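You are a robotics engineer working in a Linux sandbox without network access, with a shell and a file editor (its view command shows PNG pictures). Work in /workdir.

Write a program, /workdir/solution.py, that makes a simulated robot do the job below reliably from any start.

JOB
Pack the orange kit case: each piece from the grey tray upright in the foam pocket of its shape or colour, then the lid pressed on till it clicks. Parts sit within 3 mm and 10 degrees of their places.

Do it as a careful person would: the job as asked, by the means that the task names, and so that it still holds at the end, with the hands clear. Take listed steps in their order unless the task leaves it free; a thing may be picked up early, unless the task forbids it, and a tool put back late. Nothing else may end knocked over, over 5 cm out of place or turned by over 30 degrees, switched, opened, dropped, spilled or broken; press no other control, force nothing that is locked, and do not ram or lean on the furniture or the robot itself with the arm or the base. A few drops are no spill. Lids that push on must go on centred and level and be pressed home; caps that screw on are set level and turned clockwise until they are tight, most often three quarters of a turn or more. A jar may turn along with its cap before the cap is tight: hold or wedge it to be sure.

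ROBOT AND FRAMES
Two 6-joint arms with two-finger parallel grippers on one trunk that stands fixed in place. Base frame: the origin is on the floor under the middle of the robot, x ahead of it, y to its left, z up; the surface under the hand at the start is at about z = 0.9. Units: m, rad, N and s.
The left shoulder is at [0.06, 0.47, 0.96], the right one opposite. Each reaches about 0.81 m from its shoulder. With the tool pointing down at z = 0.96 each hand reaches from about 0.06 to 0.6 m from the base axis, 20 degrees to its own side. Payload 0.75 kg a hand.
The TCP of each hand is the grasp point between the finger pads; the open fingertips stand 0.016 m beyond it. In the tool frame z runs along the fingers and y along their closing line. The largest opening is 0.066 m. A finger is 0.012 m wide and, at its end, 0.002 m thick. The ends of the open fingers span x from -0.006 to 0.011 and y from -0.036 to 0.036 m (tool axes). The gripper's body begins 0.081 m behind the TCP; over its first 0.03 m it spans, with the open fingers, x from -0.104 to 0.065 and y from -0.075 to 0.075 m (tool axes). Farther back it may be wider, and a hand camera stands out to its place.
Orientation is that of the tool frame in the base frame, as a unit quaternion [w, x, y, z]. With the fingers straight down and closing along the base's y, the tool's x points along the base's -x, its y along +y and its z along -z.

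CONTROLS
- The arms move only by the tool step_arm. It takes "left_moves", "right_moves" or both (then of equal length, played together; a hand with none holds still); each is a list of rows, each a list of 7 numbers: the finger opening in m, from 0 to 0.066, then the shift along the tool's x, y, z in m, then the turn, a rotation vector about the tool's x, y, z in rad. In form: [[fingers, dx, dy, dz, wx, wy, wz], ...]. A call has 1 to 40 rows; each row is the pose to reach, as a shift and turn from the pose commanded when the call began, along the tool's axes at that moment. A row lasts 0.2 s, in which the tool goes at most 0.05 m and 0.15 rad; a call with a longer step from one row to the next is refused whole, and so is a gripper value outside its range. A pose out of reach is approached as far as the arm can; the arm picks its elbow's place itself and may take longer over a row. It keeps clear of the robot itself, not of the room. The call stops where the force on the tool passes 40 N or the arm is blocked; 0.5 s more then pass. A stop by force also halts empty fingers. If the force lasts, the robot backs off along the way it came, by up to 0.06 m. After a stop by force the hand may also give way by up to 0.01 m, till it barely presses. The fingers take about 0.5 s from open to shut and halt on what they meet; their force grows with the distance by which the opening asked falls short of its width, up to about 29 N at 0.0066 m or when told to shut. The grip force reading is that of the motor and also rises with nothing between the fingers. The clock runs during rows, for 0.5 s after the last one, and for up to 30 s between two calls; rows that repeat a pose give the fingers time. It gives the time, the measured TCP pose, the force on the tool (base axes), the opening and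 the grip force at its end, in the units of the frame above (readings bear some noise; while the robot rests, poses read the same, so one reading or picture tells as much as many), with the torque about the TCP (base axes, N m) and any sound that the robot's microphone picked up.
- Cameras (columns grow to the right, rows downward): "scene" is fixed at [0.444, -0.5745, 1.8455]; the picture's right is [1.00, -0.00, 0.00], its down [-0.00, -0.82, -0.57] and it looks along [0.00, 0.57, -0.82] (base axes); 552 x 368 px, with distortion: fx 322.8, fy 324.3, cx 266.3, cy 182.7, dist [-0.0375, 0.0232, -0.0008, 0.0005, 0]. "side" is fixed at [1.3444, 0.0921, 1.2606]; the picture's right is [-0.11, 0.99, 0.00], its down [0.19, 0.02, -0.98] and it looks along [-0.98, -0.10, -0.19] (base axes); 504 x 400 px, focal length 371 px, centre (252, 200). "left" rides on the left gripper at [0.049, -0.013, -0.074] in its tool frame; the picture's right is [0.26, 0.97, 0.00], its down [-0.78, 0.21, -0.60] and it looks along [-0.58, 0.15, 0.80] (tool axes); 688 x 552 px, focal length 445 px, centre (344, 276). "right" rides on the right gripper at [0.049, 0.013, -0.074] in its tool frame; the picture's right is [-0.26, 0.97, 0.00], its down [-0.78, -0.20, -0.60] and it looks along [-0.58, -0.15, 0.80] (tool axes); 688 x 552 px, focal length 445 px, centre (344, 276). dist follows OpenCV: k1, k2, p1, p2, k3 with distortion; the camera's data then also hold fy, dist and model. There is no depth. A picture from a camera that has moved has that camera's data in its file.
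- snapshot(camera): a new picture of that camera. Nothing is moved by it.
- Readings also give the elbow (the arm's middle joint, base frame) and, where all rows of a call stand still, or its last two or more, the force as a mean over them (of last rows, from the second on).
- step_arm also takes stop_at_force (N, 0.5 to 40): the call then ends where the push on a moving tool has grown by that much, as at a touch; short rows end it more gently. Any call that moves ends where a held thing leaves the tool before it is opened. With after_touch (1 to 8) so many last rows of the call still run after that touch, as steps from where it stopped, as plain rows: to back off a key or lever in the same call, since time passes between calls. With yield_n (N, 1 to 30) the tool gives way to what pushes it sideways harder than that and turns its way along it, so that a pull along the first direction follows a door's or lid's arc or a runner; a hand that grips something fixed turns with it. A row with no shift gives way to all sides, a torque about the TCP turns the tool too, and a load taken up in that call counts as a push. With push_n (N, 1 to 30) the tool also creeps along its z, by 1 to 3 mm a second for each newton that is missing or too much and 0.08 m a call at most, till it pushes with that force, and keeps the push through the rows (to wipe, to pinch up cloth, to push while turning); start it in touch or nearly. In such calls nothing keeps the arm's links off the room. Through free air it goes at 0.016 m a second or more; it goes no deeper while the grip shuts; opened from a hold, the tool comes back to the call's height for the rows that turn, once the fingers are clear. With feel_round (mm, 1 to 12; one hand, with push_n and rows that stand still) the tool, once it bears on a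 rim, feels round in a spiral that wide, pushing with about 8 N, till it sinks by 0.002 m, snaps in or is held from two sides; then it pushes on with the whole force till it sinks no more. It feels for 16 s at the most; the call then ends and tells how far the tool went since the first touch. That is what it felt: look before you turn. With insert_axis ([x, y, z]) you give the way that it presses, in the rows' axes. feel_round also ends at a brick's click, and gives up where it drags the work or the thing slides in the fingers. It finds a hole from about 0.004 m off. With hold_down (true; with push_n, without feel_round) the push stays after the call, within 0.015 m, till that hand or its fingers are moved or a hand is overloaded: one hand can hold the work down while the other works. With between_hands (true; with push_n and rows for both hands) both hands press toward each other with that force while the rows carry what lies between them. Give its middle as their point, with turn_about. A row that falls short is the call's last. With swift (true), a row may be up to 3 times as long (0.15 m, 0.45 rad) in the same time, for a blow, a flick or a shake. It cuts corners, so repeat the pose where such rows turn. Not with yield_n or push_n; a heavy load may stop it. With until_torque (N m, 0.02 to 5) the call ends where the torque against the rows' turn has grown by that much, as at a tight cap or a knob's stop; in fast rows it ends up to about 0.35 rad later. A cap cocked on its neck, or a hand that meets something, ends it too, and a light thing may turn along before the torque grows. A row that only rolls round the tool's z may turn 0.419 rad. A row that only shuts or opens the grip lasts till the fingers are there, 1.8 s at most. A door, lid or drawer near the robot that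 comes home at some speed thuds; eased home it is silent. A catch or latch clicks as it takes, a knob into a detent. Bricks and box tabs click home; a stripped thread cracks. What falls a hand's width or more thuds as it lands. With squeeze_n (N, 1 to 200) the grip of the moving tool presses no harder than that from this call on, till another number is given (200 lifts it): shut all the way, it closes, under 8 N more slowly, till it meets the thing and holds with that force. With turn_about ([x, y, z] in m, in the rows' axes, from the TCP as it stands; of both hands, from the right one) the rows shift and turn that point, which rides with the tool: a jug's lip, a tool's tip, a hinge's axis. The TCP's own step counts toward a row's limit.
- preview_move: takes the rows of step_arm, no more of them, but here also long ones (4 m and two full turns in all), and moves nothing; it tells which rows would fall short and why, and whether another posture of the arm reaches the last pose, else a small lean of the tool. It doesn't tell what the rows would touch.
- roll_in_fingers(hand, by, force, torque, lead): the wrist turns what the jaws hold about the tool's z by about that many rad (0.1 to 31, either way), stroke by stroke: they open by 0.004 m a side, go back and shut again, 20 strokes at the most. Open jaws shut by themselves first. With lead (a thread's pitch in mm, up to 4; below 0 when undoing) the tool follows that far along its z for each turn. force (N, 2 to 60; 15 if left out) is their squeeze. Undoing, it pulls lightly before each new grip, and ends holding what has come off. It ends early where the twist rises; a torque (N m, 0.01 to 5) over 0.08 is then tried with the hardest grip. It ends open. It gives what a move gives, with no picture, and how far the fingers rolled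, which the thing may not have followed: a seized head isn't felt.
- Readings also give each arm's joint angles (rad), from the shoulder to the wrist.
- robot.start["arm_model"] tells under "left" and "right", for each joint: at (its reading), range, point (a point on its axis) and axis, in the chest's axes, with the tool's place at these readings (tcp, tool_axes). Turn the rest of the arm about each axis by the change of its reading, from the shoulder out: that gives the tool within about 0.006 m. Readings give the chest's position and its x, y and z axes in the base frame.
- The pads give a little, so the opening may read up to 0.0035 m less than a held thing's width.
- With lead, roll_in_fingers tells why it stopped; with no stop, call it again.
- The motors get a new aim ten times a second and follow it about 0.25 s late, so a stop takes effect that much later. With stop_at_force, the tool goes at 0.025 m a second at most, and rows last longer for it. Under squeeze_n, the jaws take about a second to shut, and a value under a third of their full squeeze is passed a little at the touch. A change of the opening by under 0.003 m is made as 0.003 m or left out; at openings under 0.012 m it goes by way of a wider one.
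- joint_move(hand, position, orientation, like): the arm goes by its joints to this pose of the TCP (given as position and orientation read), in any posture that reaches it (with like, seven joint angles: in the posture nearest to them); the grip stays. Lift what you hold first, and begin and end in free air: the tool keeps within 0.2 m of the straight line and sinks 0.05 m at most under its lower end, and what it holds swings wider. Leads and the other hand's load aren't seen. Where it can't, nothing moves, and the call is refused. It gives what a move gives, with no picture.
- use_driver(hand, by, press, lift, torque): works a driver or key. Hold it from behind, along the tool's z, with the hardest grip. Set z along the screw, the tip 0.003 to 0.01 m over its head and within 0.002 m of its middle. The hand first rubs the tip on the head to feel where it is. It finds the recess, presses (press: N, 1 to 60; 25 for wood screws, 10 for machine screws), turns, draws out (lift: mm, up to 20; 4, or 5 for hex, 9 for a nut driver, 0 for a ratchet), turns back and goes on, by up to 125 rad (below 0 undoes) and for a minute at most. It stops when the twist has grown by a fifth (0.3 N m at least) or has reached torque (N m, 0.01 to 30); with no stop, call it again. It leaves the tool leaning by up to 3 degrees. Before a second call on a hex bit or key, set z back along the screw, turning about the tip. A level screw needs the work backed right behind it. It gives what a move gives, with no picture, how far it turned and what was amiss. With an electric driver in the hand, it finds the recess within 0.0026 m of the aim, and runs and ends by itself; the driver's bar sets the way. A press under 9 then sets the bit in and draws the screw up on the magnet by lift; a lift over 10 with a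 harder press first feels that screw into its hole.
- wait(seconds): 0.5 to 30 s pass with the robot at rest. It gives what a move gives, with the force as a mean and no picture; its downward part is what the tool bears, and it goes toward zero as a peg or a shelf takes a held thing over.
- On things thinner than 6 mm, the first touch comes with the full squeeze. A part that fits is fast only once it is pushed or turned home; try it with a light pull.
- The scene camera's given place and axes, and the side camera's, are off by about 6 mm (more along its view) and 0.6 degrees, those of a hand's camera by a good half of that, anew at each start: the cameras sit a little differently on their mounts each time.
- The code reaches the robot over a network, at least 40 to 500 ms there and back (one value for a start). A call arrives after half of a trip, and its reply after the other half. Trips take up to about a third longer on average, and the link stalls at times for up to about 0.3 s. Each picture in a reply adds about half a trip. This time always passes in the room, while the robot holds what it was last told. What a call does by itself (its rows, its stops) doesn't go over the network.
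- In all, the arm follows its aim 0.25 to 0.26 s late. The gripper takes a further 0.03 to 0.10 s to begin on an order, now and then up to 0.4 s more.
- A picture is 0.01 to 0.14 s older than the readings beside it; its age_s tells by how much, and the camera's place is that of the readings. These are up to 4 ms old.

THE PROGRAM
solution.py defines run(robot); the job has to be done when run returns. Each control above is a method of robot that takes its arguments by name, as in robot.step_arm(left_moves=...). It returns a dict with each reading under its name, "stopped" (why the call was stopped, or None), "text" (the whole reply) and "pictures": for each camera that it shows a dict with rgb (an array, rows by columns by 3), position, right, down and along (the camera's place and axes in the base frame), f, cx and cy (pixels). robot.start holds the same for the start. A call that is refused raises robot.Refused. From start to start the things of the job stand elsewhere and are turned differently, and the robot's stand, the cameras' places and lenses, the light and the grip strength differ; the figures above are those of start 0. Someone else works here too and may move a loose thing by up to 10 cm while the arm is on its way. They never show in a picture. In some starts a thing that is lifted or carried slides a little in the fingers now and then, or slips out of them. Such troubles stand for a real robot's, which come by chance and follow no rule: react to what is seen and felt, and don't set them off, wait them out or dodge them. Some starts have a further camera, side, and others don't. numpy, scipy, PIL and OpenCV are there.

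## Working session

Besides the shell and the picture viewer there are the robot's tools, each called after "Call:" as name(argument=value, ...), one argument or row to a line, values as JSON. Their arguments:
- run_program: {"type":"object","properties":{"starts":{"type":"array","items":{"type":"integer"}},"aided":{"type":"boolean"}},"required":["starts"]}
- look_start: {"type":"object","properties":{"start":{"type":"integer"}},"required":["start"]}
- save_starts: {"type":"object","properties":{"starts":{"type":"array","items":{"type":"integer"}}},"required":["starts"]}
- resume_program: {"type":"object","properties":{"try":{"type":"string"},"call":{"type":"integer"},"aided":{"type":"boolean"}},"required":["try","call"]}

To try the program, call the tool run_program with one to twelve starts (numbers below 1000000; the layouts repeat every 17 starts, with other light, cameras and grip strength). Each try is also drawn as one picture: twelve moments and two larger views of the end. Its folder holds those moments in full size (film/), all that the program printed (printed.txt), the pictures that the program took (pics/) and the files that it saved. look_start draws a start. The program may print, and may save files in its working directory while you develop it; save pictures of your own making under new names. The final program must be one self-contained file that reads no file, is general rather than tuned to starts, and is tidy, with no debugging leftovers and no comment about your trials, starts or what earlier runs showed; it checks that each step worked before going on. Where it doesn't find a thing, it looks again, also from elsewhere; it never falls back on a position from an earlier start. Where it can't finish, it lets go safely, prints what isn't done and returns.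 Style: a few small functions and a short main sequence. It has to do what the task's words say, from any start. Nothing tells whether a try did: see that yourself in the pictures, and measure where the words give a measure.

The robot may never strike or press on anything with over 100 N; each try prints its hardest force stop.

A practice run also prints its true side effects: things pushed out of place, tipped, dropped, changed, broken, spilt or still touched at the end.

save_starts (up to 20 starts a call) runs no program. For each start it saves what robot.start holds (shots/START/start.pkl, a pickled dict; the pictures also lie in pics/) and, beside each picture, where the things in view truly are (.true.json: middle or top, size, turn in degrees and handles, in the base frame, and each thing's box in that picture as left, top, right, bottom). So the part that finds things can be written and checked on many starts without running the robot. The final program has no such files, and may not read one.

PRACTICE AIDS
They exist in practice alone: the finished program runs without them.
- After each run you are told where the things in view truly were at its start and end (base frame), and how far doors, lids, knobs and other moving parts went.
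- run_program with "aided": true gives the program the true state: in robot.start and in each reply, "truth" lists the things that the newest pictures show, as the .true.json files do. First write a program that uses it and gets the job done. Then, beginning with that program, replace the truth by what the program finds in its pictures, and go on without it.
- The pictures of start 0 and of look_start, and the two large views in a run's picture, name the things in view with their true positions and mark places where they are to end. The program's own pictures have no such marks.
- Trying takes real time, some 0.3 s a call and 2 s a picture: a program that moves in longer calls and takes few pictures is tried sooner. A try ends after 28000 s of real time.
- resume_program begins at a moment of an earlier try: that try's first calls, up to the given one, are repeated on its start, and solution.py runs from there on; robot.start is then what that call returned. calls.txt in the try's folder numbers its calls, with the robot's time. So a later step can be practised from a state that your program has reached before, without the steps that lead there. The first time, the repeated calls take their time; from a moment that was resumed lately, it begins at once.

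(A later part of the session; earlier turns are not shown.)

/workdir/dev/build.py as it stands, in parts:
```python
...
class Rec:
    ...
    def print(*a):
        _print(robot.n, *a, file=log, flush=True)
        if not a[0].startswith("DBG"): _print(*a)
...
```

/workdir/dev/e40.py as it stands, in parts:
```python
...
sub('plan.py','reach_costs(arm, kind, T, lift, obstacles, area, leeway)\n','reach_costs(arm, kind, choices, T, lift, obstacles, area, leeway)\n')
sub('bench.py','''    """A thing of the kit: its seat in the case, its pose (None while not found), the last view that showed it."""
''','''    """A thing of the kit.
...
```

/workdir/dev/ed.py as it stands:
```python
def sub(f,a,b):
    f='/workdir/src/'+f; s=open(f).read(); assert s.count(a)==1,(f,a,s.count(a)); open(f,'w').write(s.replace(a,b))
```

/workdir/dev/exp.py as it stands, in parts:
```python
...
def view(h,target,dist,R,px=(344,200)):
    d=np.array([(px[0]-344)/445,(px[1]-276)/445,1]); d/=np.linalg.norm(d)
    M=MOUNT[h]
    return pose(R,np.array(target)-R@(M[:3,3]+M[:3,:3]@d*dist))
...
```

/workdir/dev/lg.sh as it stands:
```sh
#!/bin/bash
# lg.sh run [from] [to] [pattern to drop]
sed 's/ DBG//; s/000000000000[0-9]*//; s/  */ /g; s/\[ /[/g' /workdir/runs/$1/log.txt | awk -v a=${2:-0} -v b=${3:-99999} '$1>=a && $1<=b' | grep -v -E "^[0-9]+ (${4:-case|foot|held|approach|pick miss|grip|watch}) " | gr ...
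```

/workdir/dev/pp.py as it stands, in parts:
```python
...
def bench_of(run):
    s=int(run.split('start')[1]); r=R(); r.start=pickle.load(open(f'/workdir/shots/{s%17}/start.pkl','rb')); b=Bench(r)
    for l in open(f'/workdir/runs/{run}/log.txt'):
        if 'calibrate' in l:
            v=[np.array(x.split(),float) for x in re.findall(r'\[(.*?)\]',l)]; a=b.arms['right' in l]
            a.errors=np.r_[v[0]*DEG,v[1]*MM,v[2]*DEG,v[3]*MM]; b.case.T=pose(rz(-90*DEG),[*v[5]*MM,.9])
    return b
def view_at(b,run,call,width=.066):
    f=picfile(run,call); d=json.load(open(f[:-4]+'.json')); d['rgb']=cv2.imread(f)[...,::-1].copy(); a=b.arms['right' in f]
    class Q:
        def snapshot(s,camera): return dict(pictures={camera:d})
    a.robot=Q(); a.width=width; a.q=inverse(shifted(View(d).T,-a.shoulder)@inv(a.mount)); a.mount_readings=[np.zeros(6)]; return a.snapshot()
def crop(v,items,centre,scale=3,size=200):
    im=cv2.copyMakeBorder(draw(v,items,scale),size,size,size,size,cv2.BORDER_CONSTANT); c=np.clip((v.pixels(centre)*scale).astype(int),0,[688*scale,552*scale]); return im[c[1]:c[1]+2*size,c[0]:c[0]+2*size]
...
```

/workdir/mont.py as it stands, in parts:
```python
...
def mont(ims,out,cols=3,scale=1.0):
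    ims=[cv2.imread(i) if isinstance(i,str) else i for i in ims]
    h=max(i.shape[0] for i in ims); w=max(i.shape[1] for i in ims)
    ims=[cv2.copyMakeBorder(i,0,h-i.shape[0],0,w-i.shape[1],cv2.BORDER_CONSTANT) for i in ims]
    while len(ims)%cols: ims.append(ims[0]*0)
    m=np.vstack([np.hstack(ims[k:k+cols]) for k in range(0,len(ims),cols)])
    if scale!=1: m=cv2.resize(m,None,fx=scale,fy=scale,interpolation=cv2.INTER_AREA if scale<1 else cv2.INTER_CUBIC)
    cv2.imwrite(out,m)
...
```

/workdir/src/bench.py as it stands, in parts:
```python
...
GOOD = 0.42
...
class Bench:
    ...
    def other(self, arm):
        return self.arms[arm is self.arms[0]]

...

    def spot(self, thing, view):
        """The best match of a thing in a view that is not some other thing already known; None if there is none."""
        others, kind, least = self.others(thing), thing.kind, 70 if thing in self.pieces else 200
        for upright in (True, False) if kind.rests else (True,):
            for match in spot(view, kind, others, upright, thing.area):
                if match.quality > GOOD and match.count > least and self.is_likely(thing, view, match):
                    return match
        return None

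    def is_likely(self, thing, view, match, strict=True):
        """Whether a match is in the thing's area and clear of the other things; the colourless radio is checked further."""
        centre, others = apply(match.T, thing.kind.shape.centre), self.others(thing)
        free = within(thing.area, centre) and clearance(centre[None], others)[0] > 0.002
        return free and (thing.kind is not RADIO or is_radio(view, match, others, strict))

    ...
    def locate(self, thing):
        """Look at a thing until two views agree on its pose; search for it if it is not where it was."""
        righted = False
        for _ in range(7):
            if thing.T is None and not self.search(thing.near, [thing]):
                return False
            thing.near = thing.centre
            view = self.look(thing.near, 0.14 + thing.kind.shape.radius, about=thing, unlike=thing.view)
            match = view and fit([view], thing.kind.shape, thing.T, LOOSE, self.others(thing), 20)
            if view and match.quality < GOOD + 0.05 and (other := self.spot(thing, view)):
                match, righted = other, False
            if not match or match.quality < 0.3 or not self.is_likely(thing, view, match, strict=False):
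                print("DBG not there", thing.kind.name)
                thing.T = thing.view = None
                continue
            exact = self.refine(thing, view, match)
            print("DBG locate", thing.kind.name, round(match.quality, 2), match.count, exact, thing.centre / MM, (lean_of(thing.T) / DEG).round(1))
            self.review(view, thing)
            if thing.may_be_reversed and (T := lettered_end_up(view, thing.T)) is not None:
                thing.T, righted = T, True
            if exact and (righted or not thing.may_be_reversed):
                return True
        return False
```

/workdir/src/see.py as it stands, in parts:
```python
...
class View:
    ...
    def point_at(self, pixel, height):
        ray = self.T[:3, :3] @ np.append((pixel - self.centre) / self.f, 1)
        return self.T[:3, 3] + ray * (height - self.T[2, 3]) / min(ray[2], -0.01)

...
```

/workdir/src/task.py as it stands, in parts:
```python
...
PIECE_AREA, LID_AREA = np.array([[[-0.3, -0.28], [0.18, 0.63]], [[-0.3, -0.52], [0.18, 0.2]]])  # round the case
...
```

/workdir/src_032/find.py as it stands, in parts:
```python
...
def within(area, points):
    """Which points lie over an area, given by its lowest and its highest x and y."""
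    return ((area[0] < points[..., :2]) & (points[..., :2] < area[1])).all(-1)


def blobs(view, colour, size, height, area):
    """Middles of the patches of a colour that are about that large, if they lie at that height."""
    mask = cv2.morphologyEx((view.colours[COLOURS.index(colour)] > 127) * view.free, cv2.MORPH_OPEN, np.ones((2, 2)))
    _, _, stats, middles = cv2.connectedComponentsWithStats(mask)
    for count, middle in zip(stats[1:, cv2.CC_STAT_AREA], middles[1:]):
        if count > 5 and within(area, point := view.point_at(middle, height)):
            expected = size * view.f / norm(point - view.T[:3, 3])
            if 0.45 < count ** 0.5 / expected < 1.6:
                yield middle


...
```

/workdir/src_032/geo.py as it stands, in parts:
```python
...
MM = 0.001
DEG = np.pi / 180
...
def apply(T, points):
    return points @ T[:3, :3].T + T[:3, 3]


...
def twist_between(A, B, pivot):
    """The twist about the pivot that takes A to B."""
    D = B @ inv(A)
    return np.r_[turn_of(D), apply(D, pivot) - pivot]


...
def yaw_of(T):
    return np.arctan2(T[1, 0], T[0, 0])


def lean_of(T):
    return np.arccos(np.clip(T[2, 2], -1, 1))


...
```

```bash
cd /workdir/dev; for r in 034_start3 034_start4; do echo == $r; ./lg.sh $r 36 600 | grep -v -E "locate|seated|press|rim|far 0" | cut -c1-110; done; ./lg.sh 033_start27 46 122 xx | uniq | cut -c1-110
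```

```text
== 034_start3
39 found lid [556.7 -321.4 936.2] 1 0.67 505
44 found meter [529.1 344.5 925.4] 1 0.62 617
44 found battery [553. 124.4 927.3] 0 0.65 73
44 found union [495.9 249.8 924.6] 1 0.63 252
44 found union [489.6 154.9 924. ] 0 0.63 254
46 found sealant [436.3 390.6 930.9] 2 0.53 344
46 found cold transmitter [531. 379.9 941.9] 114 0.5 145
48 found hot transmitter [586.4 165.1 927.4] 1 0.54 228
48 found radio [371.3 193.5 927.8] 1 0.78 179
50 hop meter left slant 0 0.04 14.6 False [375.6 58.7]
61 set down [1.5 -0.6 -0.2]
67 hop meter left slant 50 0.05 9.4 True [558.4 10. ]
95 STOP step_arm stopped in row 5 (left hand): it sank and bears again, or is held from two sides; the command
106 hop battery left slant 20 0.036 12.0 False [375.6 58.7]
116 gone cold transmitter 0.14 246
116 hop sealant left slant 5 0.029 11.3 False [375.6 14.7]
128 set down [0.5 0.1 0.2]
138 found cold transmitter [409.9 115.9 926.3] 1 0.6 254
142 hop sealant right slant 20 0.029 6.3 True [553.6 -127.2]
168 hop hot transmitter left slant 35 0.021 6.3 True [487.7 -40.2]
193 hop cold transmitter right slant 35 0.021 6.4 True [486.7 -83.4]
220 hop radio right slant 50 0.022 9.6 True [486.1 -126.4]
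247 hop union left slant 25 0.021 5.7 True [488.4 5.3]
269 hop union left slant 20 0.021 5.4 True [488.8 53.5]
294 hop battery left slant 20 0.02 11.9 False [375.6 58.7]
307 set down [0.1 -1.2 -0.4]
313 hop battery right slant 40 0.02 6.7 True [554.5 -79.7]
320 STOP step_arm stopped in row 7 (right hand): the held thing left the tool; the commanded pose is now the m
321 lost battery
326 found battery [397.7 0.1 928. ] 6 0.43 198
332 letters 29.1510986328125 37.5171875
332 hop battery right slant 55 0.036 10.5 True [554.5 -79.7]
337 found battery [379.4 55.7 927.4] 4 0.62 198
339 hop battery right slant 35 0.036 5.8 True [554.5 -79.7]
351 letters 39.03892440795899 41.367530822753906
351 hop battery right slant 55 0.036 10.1 True [554.5 -79.7]
384 hop lid right slant 40 0.014 7.2 True [517.8 -36.9]
409 heard: snap
414 The case is packed and its lid has clicked shut.
== 034_start4
39 found lid [503.5 -348.4 937.9] 1 0.5 482
44 found meter [470.8 282.5 925.4] 1 0.54 614
44 found battery [405.1 345. 924. ] 0 0.7 198
44 found cold transmitter [397.9 295.4 929.6] 0 0.58 261
44 found union [392.4 405.7 922.8] 1 0.48 251
46 found sealant [484.5 403.9 926.8] 1 0.45 360
46 found hot transmitter [416.4 177.4 928.6] 1 0.61 80
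52 found union [302.1 397.6 924. ] 0 0.52 251
64 found radio [412.6 69.7 926.4] 1 0.66 220
66 hop meter left slant 5 0.04 12.0 False [308.2 38.1]
77 set down [0.8 0.5 -0.2]
83 hop meter right slant -30 0.04 6.8 True [497.5 -25.4]
110 STOP step_arm stopped in row 5 (right hand): it sank and bears again, or is held from two sides; the comma
122 hop battery left slant 5 0.02 10.7 False [308.2 38.1]
133 set down [-0.3 -1.3 -0.9]
140 hop battery right slant 15 0.036 5.4 True [498.1 -118.3]
164 hop sealant left slant 5 0.029 10.9 False [308.2 -25.9]
176 set down [-0.2 -1.4 2.3]
182 hop sealant right slant 5 0.029 5.9 True [498.8 -166.4]
210 hop hot transmitter left slant 40 0.021 6.9 True [429.6 -81.5]
233 hop cold transmitter left slant 0 0.021 9.8 False [308.2 38.1]
244 set down [-0.7 -0.5 0.1]
252 hop cold transmitter right slant 10 0.021 5.0 True [429.9 -124.3]
275 not there radio
277 found radio [413.1 69.9 926.1] 1 0.79 220
279 hop radio right slant 25 0.022 6.4 True [430.8 -167.4]
307 hop union left slant 30 0.021 6.0 True [429.3 -35.4]
315 STOP step_arm stopped in row 7 (left hand): the held thing left the tool; the commanded pose is now the me
315 heard: thud
316 lost union
321 found union [477.9 295.7 917.7] 93 0.48 197
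323 hop union left slant 20 0.021 5.4 True [428.6 12.6]
331 STOP step_arm stopped in row 18 (left hand): the held thing left the tool; the commanded pose is now the m
331 heard: thud
332 lost union
337 found union [484.4 322.4 901.5] 78 0.46 90
339 not there union
345 found union [439. 343.4 934.9] 103 0.64 91
347 not there union
357 found union [455.4 328.5 920.3] 131 0.43 168
359 not there union
369 found union [457.2 355.8 905.3] 92 0.53 154
371 hop union left slant 60 0.021 10.6 True [429.3 -35.4]
387 hop union left slant 95 0.021 14.3 False [291.7 21.6]
398 set down [0.7 0.4 -0.5]
404 hop union left slant 65 0.021 11.5 True [428.6 12.6]
431 hop union left slant 60 0.021 10.0 True [428.4 -35.7]
437 STOP step_arm stopped in row 6 (left hand): the held thing left the tool; the commanded pose is now the me
438 lost union
443 found union [454.6 343.4 916.6] 104 0.7 161
445 hop union left slant 70 0.021 11.3 True [428.4 -35.7]
477 hop lid right slant 15 0.014 5.5 True [459.6 -77.1]
502 heard: snap
507 The case is packed and its lid has clicked shut.
46 locate meter 0.65 591 True [426. 381.8 925.5] 0.0
46 hop meter left slant 35 0.05 7.3 True [549.8 72.1]
48 approach 0.59 365 [-0.5 0.7 0.3 -1.1 0.8 -0.6]
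51 pick miss [-1.5 -0.6 0.4]
52 grip 0.0495 0.05 32.7 [-1.4 -0.2 0.4]
54 held meter 0.65 0.64 471 [0.1 -0.1 0. 0.5 0.6 -2. ]
56 held meter 0.56 0.56 471 [0. -0.3 0.1 0. -0. -0.1]
56 case 0.73 215 0.74 215 [0.1 0.1 -0.1 -1. 0.2 -0.1]
58 held meter 0.22 0.35 466 [-0.2 -0.5 -0.2 1. -0.1 2.2]
58 far 0.35 466 1.0 [-0.2 -0.5 -0.2 1. -0.1 2.2]
58 case 0.67 264 0.52 52 [0.3 -0.4 0. 0.2 0. 0.3]
63 foot [0.4 -0.2 3.4] [-0.1 0. 0. ] [0.8 -1.3 -1.8]
64 foot [1.9 1. 0.1] [-0.7 -0.8 0.2] [2.6 -3.4 4.9]
66 held meter 0.5 0.49 464 [0. -1. 0. 0.5 0.2 -0.6]
66 case 0.71 444 0.71 445 [0.1 0.3 0.1 0.8 -0.2 0.6]
68 held meter 0.34 0.34 464 [-0.1 0.5 -0. -0.4 -0.1 0.3]
68 far 0.35 466 1.01 [-0.1 0.9 -0. -0.5 -0.1 0.5]
68 case 0.7 489 0.71 44 [0.2 0.3 0.1 -0.1 0.2 0.7]
73 foot [0.4 -0.1 6.1] [-0.1 -0. -0.2] [-1.7 2.9 -2.6]
74 foot [1.3 0.2 -0.2] [-0.7 -0.4 -0.2] [2.2 -2.6 2.4]
75 STOP step_arm stopped in row 5 (left hand): it sank and bears again, or is held from two sides; the command
75 foot [-1.7 -0.4 -20.8] [0.2 -2.9 0.7] [-1.7 1.5 0.2]
76 foot [-0.3 -0.3 -20. ] [0.3 0.2 0. ] [-4.5 5.3 -0.6]
82 case 0.77 322 0.77 322 [-0.1 0.2 0.1 -2.5 0.6 -0. ]
84 case 0.7 651 0.7 651 [-0.2 0.1 0.1 -0.6 -0.3 -0.3]
84 seated meter 0.57 696 [-0. -0.5 -0.1 1.2 -0.7 -0.3]
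86 locate battery 0.69 198 True [368.1 258.8 926.9] 0.0
86 hop battery left slant 60 0.036 13.3 True [547.4 -17. ]
88 approach 0.36 79 [-0.1 0.1 -0. 0.2 -1.2 -3.4]
91 pick miss [-1. 0.6 0.9]
92 grip 0.035 0.036 33.1 [-1. 0.5 0.8]
94 held battery 0.3 0.78 74 [-0.6 0.8 -0.3 -5.5 0.7 -1.9]
96 held battery 0.7 0.76 74 [-0.9 -3.5 -0.8 0.8 -0.2 -1.4]
96 case 0.73 471 0.73 471 [-0.1 0.2 -0.1 0.8 -0. -0.1]
98 held battery 0.7 0.69 74 [-0.2 0. 0.4 -0. 0.1 0.7]
98 case 0.63 558 0.6 74 [-0.1 -0.1 0. 0. 0.1 0.7]
103 foot [0.4 -0.5 3.6] [0.1 0.2 -0.1] [3.6 -6. -0.9]
104 foot [0.3 1.3 -0.5] [0. -0.9 -0.4] [1.7 -3.8 5.6]
106 held battery 0.74 0.79 75 [-0.9 1.9 -0.6 -0.4 -0.2 0. ]
106 case 0.68 483 0.68 483 [-0.1 0.2 -0. -0. 0.2 0.1]
108 held battery 0.2 0.57 77 [0.7 0.5 0.8 1.9 -0. 1.6]
108 case 0.63 591 0.68 90 [0. 0. 0.1 -0.1 0.2 0.7]
113 foot [0.6 -0.6 4.6] [0.2 0.1 -0.2] [3.7 -6.3 -0.2]
114 foot [1.9 1.5 -0.3] [-0.1 -0.9 -0.2] [0.6 -2.5 7.1]
115 STOP step_arm stopped in row 5 (left hand): it sank and bears again, or is held from two sides; the comman
115 foot [-0.8 -2.1 -19.5] [0.4 -2.6 -0.3] [-0.4 0.8 1. ]
116 foot [-0.2 -1.3 -20.1] [0.5 0.2 -0.3] [-5.3 6.8 1.7]
122 case 0.72 500 0.72 500 [-0.1 0.2 -1.5 -2.9 1.7 0.3]
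```

```bash
cd /workdir/dev; ./lg.sh 034_start3 103 116 xx | cut -c1-110;  ./lg.sh 034_start3 311 362 xx | uniq| cut -c1-110; python pp.py 034_start3 326 328 330 332 334 337 349 351
```

```text
104 case 0.74 905 0.73 905 [-0. -0.3 0.1 -0.1 -0.4 -0.1]
104 seated meter 0.61 660 [-0.1 -0.6 -0.1 1.3 -0.9 -0.3]
106 locate battery 0.53 144 True [556. 120.3 923.9] 0.0
106 hop battery left slant 20 0.036 12.0 False [375.6 58.7]
108 approach 0.34 144 [0.4 0.3 -2.5 0.8 1.5 3.8]
110 pick miss [-0.2 1.1 -2.9]
112 grip 0.0192 0.036 33.5 [-1. -2.1 0.9]
116 locate sealant 0.52 339 True [434.8 395.5 925.4] 0.0
116 gone cold transmitter 0.14 246
116 hop sealant left slant 5 0.029 11.3 False [375.6 14.7]
311 locate battery 0.8 144 False [375.4 56.5 922.4] 0.6
313 locate battery 0.79 154 True [377.1 58.7 922.2] 0.0
313 hop battery right slant 40 0.02 6.7 True [554.5 -79.7]
316 approach 0.87 93 [-0.1 0. -0.6 -1.7 2.1 1.3]
318 pick miss [1.1 -0.9 -0.5]
319 grip 0.019 0.02 33.4 [0.9 -0.8 -0.7]
320 STOP step_arm stopped in row 7 (right hand): the held thing left the tool; the commanded pose is now the m
321 lost battery
326 found battery [397.7 0.1 928. ] 6 0.43 198
328 locate battery 0.82 108 True [401.4 12.4 908.1] 93.8
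332 locate battery 0.78 154 True [401.2 11.8 909.9] 90.8
332 letters 29.1510986328125 37.5171875
332 hop battery right slant 55 0.036 10.5 True [554.5 -79.7]
335 approach 0.06 108 [0. 0. -0.3 -6.4 1.5 0.1]
337 found battery [379.4 55.7 927.4] 4 0.62 198
339 locate battery 0.5 154 True [379.7 56.1 926.8] 3.7
339 hop battery right slant 35 0.036 5.8 True [554.5 -79.7]
341 approach 0.38 91 [0. -0.1 0.3 0.9 -6.5 -1.7]
343 pick miss [0.9 -0.8 0.3]
344 grip 0.0 0.036 25.9 [1. -0.4 -0.5]
348 locate battery 0.66 198 False [381.4 71.1 906.2] 86.0
351 locate battery 0.76 198 True [380.3 69.9 909.7] 87.3
351 letters 39.03892440795899 41.367530822753906
351 hop battery right slant 55 0.036 10.1 True [554.5 -79.7]
354 approach 0.87 108 [-0.3 0.2 -1. 0.2 0.8 -2.5]
356 pick miss [1.6 0.1 2.3]
361 grip 0.0353 0.036 32.7 [-2.1 1.5 2.3]
```

View /workdir/v/a.png

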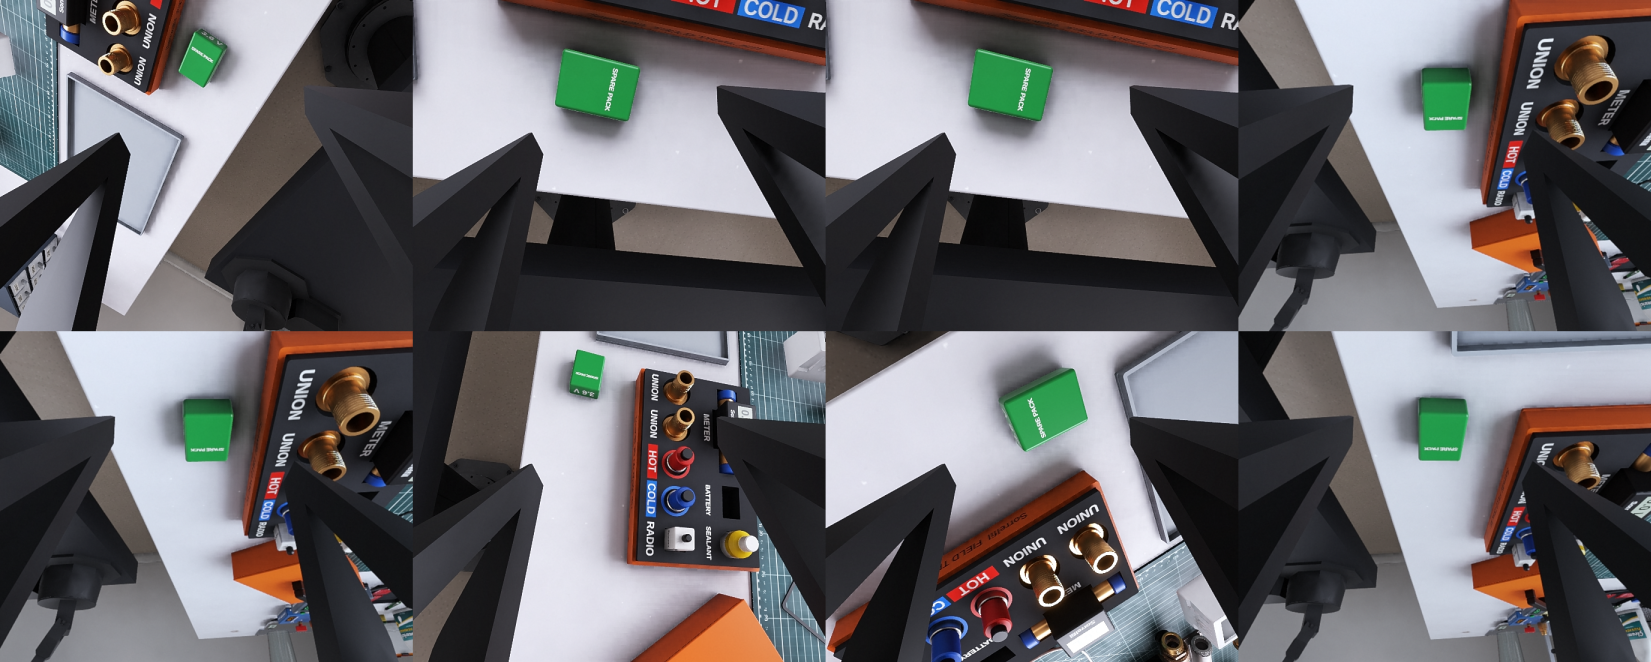

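```bash
cd /workdir/dev; ./lg.sh 034_start4 305 372 xx | uniq| cut -c1-110; python pp.py 034_start4 314 316 321 330 337 339 345 347 357 359 369 371
```

```text
307 locate union 0.52 247 True [392.4 405.7 922.3] 0.0
307 hop union left slant 30 0.021 6.0 True [429.3 -35.4]
309 approach 0.47 200 [-0. -0.1 0. -1.1 -0.2 0.8]
311 pick miss [0.3 -0. -0.1]
312 grip 0.0199 0.021 31.2 [0.1 -0. -0.5]
314 held union 0.54 0.54 166 [-0.1 -0.2 0.1 -0.6 -0. -0.1]
315 STOP step_arm stopped in row 7 (left hand): the held thing left the tool; the commanded pose is now the me
315 heard: thud
316 lost union
321 found union [477.9 295.7 917.7] 93 0.48 197
323 locate union 0.52 248 True [302.8 396.7 922.5] 0.0
323 hop union left slant 20 0.021 5.4 True [428.6 12.6]
325 approach 0.5 234 [0.1 -0.1 0.3 -0.6 0.3 0.6]
327 pick miss [0.2 -0.8 0.1]
328 grip 0.0197 0.021 31.1 [0.2 -0.3 -0.3]
330 held union 0.55 0.55 154 [0.1 -0.1 -0. -0.4 0.2 -0.2]
331 STOP step_arm stopped in row 18 (left hand): the held thing left the tool; the commanded pose is now the m
331 heard: thud
332 lost union
337 found union [484.4 322.4 901.5] 78 0.46 90
339 not there union
345 found union [439. 343.4 934.9] 103 0.64 91
347 not there union
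357 found union [455.4 328.5 920.3] 131 0.43 168
359 not there union
369 found union [457.2 355.8 905.3] 92 0.53 154
371 locate union 0.5 252 True [448.5 354.3 918. ] 101.1
371 hop union left slant 60 0.021 10.6 True [429.3 -35.4]
```

View /workdir/v/a.png

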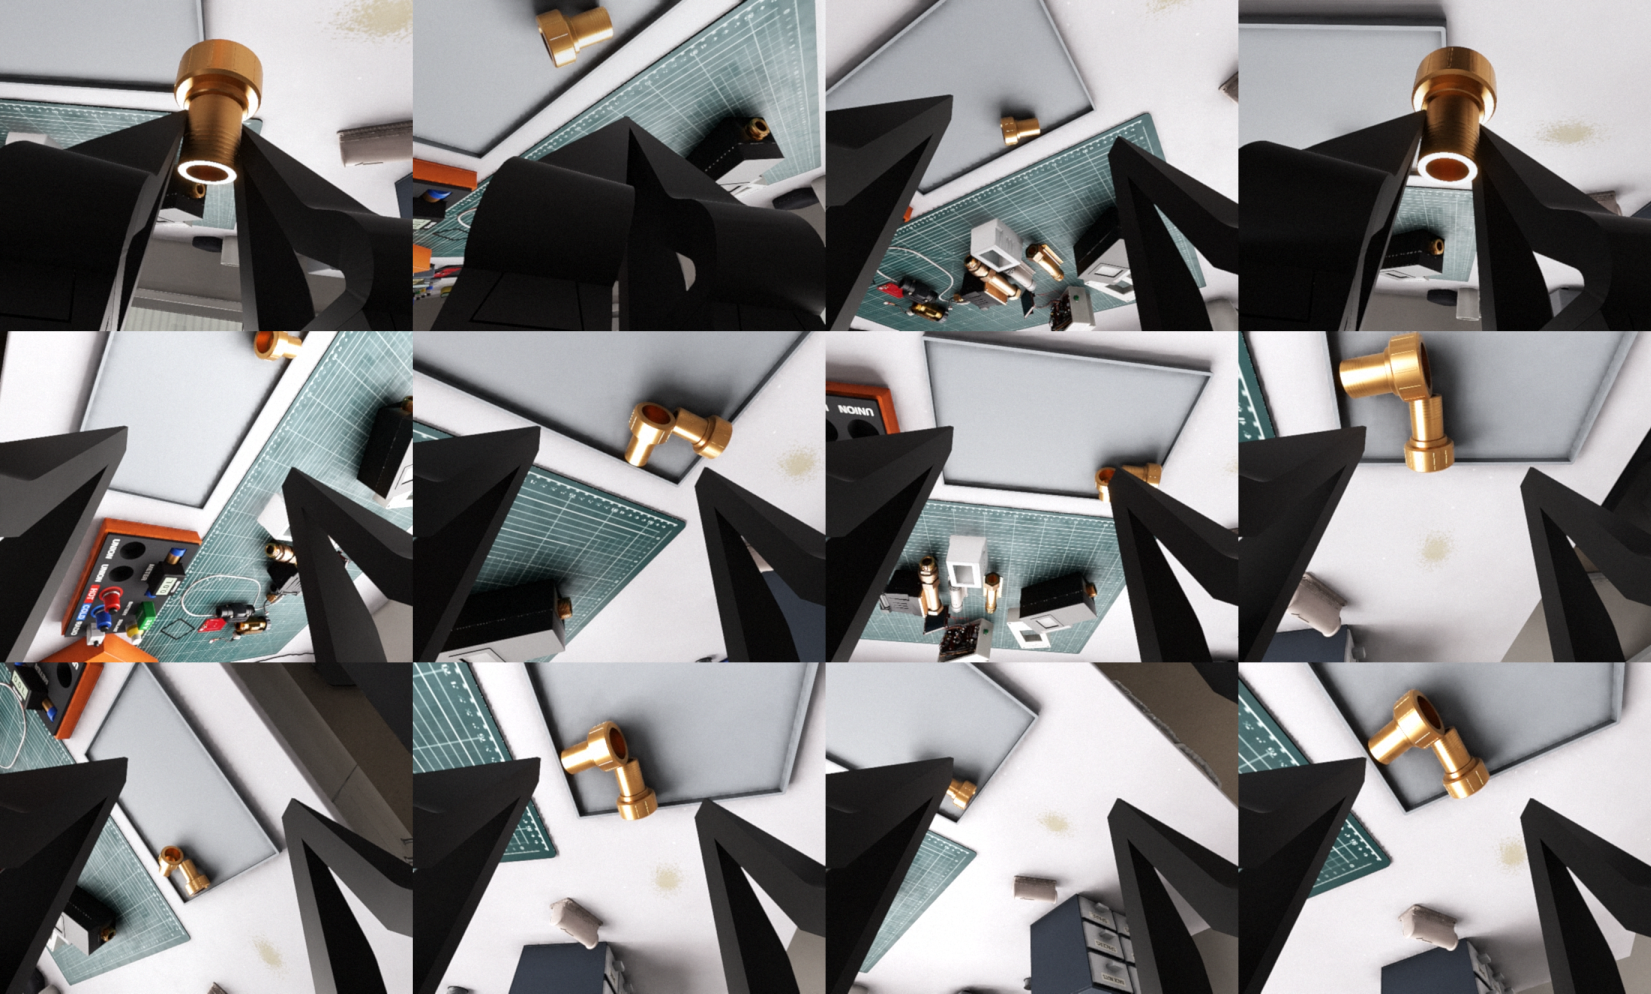

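```bash
cd /workdir/dev; cat > e42.py <<'E'
from ed import sub
sub('find.py','''    """Middles of the patches of a colour that are about that large, if they lie at that height."""''','''    """Middles of the patches of a colour that are about that large at that height; of larger ones, also their halves'."""''')
sub('find.py','''    _, _, stats, middles = cv2.connectedComponentsWithStats(mask)
    for count, middle in zip(stats[1:, cv2.CC_STAT_AREA], middles[1:]):
        if count > 5 and within(area, point := view.point_at(middle, height)):
            expected = size * view.f / norm(point - view.T[:3, 3])
            if 0.45 < count ** 0.5 / expected < 1.6:
                yield middle
''','''    _, labels, stats, middles = cv2.connectedComponentsWithStats(mask)
    for label, (count, middle) in enumerate(zip(stats[1:, cv2.CC_STAT_AREA], middles[1:]), 1):
        if count > 5 and within(area, point := view.point_at(middle, height)):
            ratio = count ** 0.5 * norm(point - view.T[:3, 3]) / (size * view.f)
            if 0.45 < ratio < 1.6:
                yield middle
            if 1.1 < ratio < 2 and size < 0.1:
                spreads, axes = np.linalg.eigh(np.cov(np.nonzero(labels == label)[::-1]))
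                yield from (middle + side * spreads[1] ** 0.5 * axes[:, 1] for side in (-1, 1))
''')
s=open('/workdir/src/bench.py').read()
a=s.index('    def spot(self'); b=s.index('    def is_likely')
s=s[:a]+'''    def spot(self, thing, view, best=None):
        """The best match of a thing in a view, upright or lying, or None; one at hand stays unless clearly beaten."""
        others, kind = self.others(thing), thing.kind
        for upright in (True, False) if kind.rests else (True,):
            bar = max(GOOD, 1.2 * best.quality if best else 0)
            least = max(70 if thing in self.pieces else 200, 0.6 * best.count if best else 0)
            for match in spot(view, kind, others, upright, thing.area) if bar < 0.8 else ():
                if match.quality > bar and match.count > least and self.is_likely(thing, view, match):
                    best = match
                    break
        return best

'''+s[b:]
open('/workdir/src/bench.py','w').write(s)
sub('bench.py','''            if view and match.quality < GOOD + 0.05 and (other := self.spot(thing, view)):
''','''            if view and (other := self.spot(thing, view, match)) is not match:
                print("DBG other", thing.kind.name, round(match.quality, 2), match.count, round(other.quality, 2), other.count, twist_between(match.T, other.T, thing.centre) / ([DEG] * 3 + [MM] * 3))
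''')
E
python e42.py; cat > u35.py <<'E'
from pp import *
import time
np.set_printoptions(precision=1,suppress=True,linewidth=160)
ims=[]
for run,i,calls in (('034_start4',6,(339,347,357,359,371)),('034_start3',1,(106,326,337,339))):
    b=bench_of(run); p=b.pieces[i]; p.area=b.case.T[:2,3]+PIECE_AREA
    for c in calls:
        v=view_at(b,run,c); t=time.time(); m=b.spot(p,v)
        print(run,c,m and (round(m.quality,2),m.count,apply(m.T,p.kind.shape.centre)/MM,round(lean_of(m.T)/DEG),round(yaw_of(m.T)/DEG)),round(time.time()-t,1))
        if m: ims.append(crop(v,[(p.kind.shape,m.T)],apply(m.T,p.kind.shape.centre),2,150))
mont(ims,'/workdir/v/a.png',5,1)
E
python u35.py
```

```text
034_start4 339 (np.float64(0.61), 159, array([475.7, 319.7, 918.6]), 102, -167) 1.5
034_start4 347 (np.float64(0.48), 250, array([448.7, 354.2, 918.6]), 99, 97) 1.2
034_start4 357 (np.float64(0.63), 145, array([476.5, 320.1, 918.6]), 102, -160) 1.3
034_start4 359 (np.float64(0.53), 252, array([449. , 355.5, 917.4]), 99, 114) 1.2
034_start4 371 (np.float64(0.5), 251, array([448.5, 355.2, 917.4]), 99, 88) 1.0
034_start3 106 (np.float64(0.85), 144, array([563.6, 112.5, 921.7]), 3, -11) 0.0
034_start3 326 (np.float64(0.78), 198, array([402.3,  13.5, 905.5]), 90, 175) 1.8
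034_start3 337 (np.float64(0.85), 154, array([381.4,  73.9, 904.2]), 90, -5) 1.6
034_start3 339 (np.float64(0.84), 108, array([381.2,  70.4, 907.4]), 90, 175) 0.5
```

View /workdir/v/a.png

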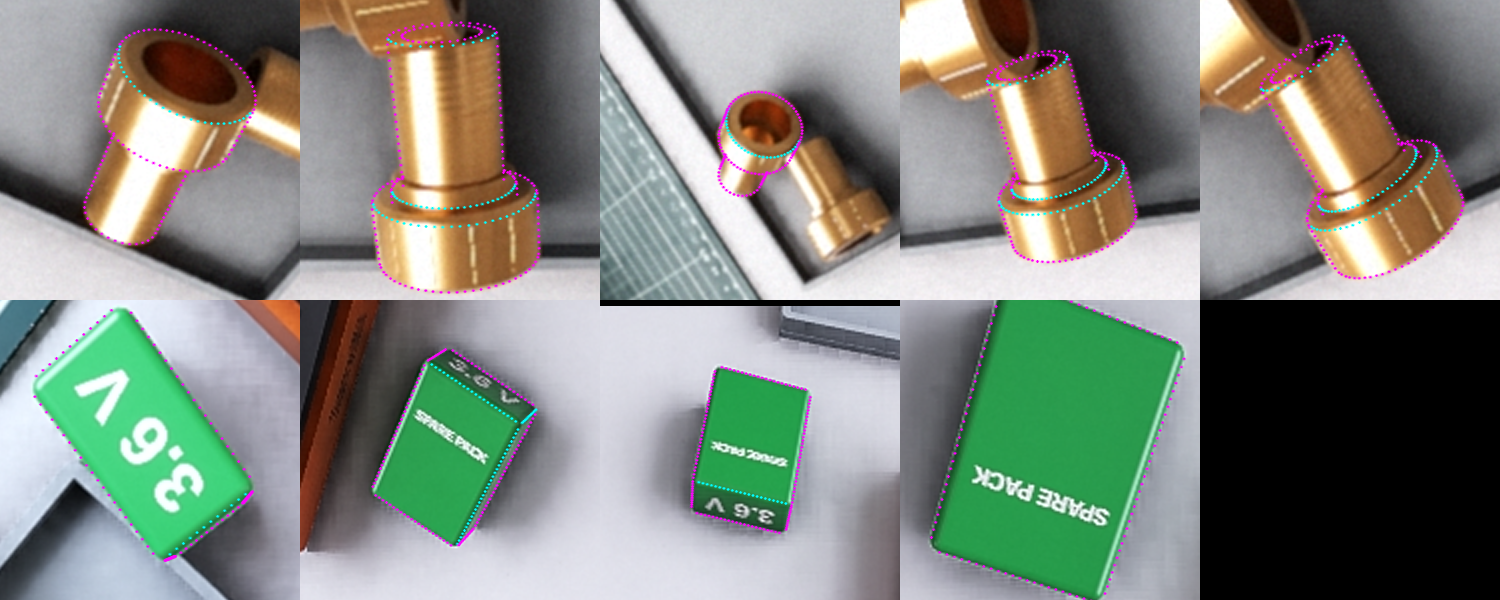

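```bash
cd /workdir/dev; cat > e43.py <<'E'
from ed import sub
sub('bench.py','''            bar = max(GOOD, 1.2 * best.quality if best else 0)
            least = max(70 if thing in self.pieces else 200, 0.6 * best.count if best else 0)
''','''            bar, least = GOOD, 70 if thing in self.pieces else 200
            if best and 1.2 * best.quality > bar:
                bar, least = 1.2 * best.quality, max(least, best.count / 2)
''')
E
python e43.py; python u35.py | cut -c1-90; python build.py 2000
```

```text
034_start4 339 (np.float64(0.61), 159, array([475.7, 319.7, 918.6]), 102, -167) 1.4
034_start4 347 (np.float64(0.48), 250, array([448.7, 354.2, 918.6]), 99, 97) 1.1
034_start4 357 (np.float64(0.63), 145, array([476.5, 320.1, 918.6]), 102, -160) 1.3
034_start4 359 (np.float64(0.53), 252, array([449. , 355.5, 917.4]), 99, 114) 1.2
034_start4 371 (np.float64(0.5), 251, array([448.5, 355.2, 917.4]), 99, 88) 1.0
034_start3 106 (np.float64(0.85), 144, array([563.6, 112.5, 921.7]), 3, -11) 0.0
034_start3 326 (np.float64(0.78), 198, array([402.3,  13.5, 905.5]), 90, 175) 1.8
034_start3 337 (np.float64(0.85), 154, array([381.4,  73.9, 904.2]), 90, -5) 1.4
034_start3 339 (np.float64(0.84), 108, array([381.2,  70.4, 907.4]), 90, 175) 0.5
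```

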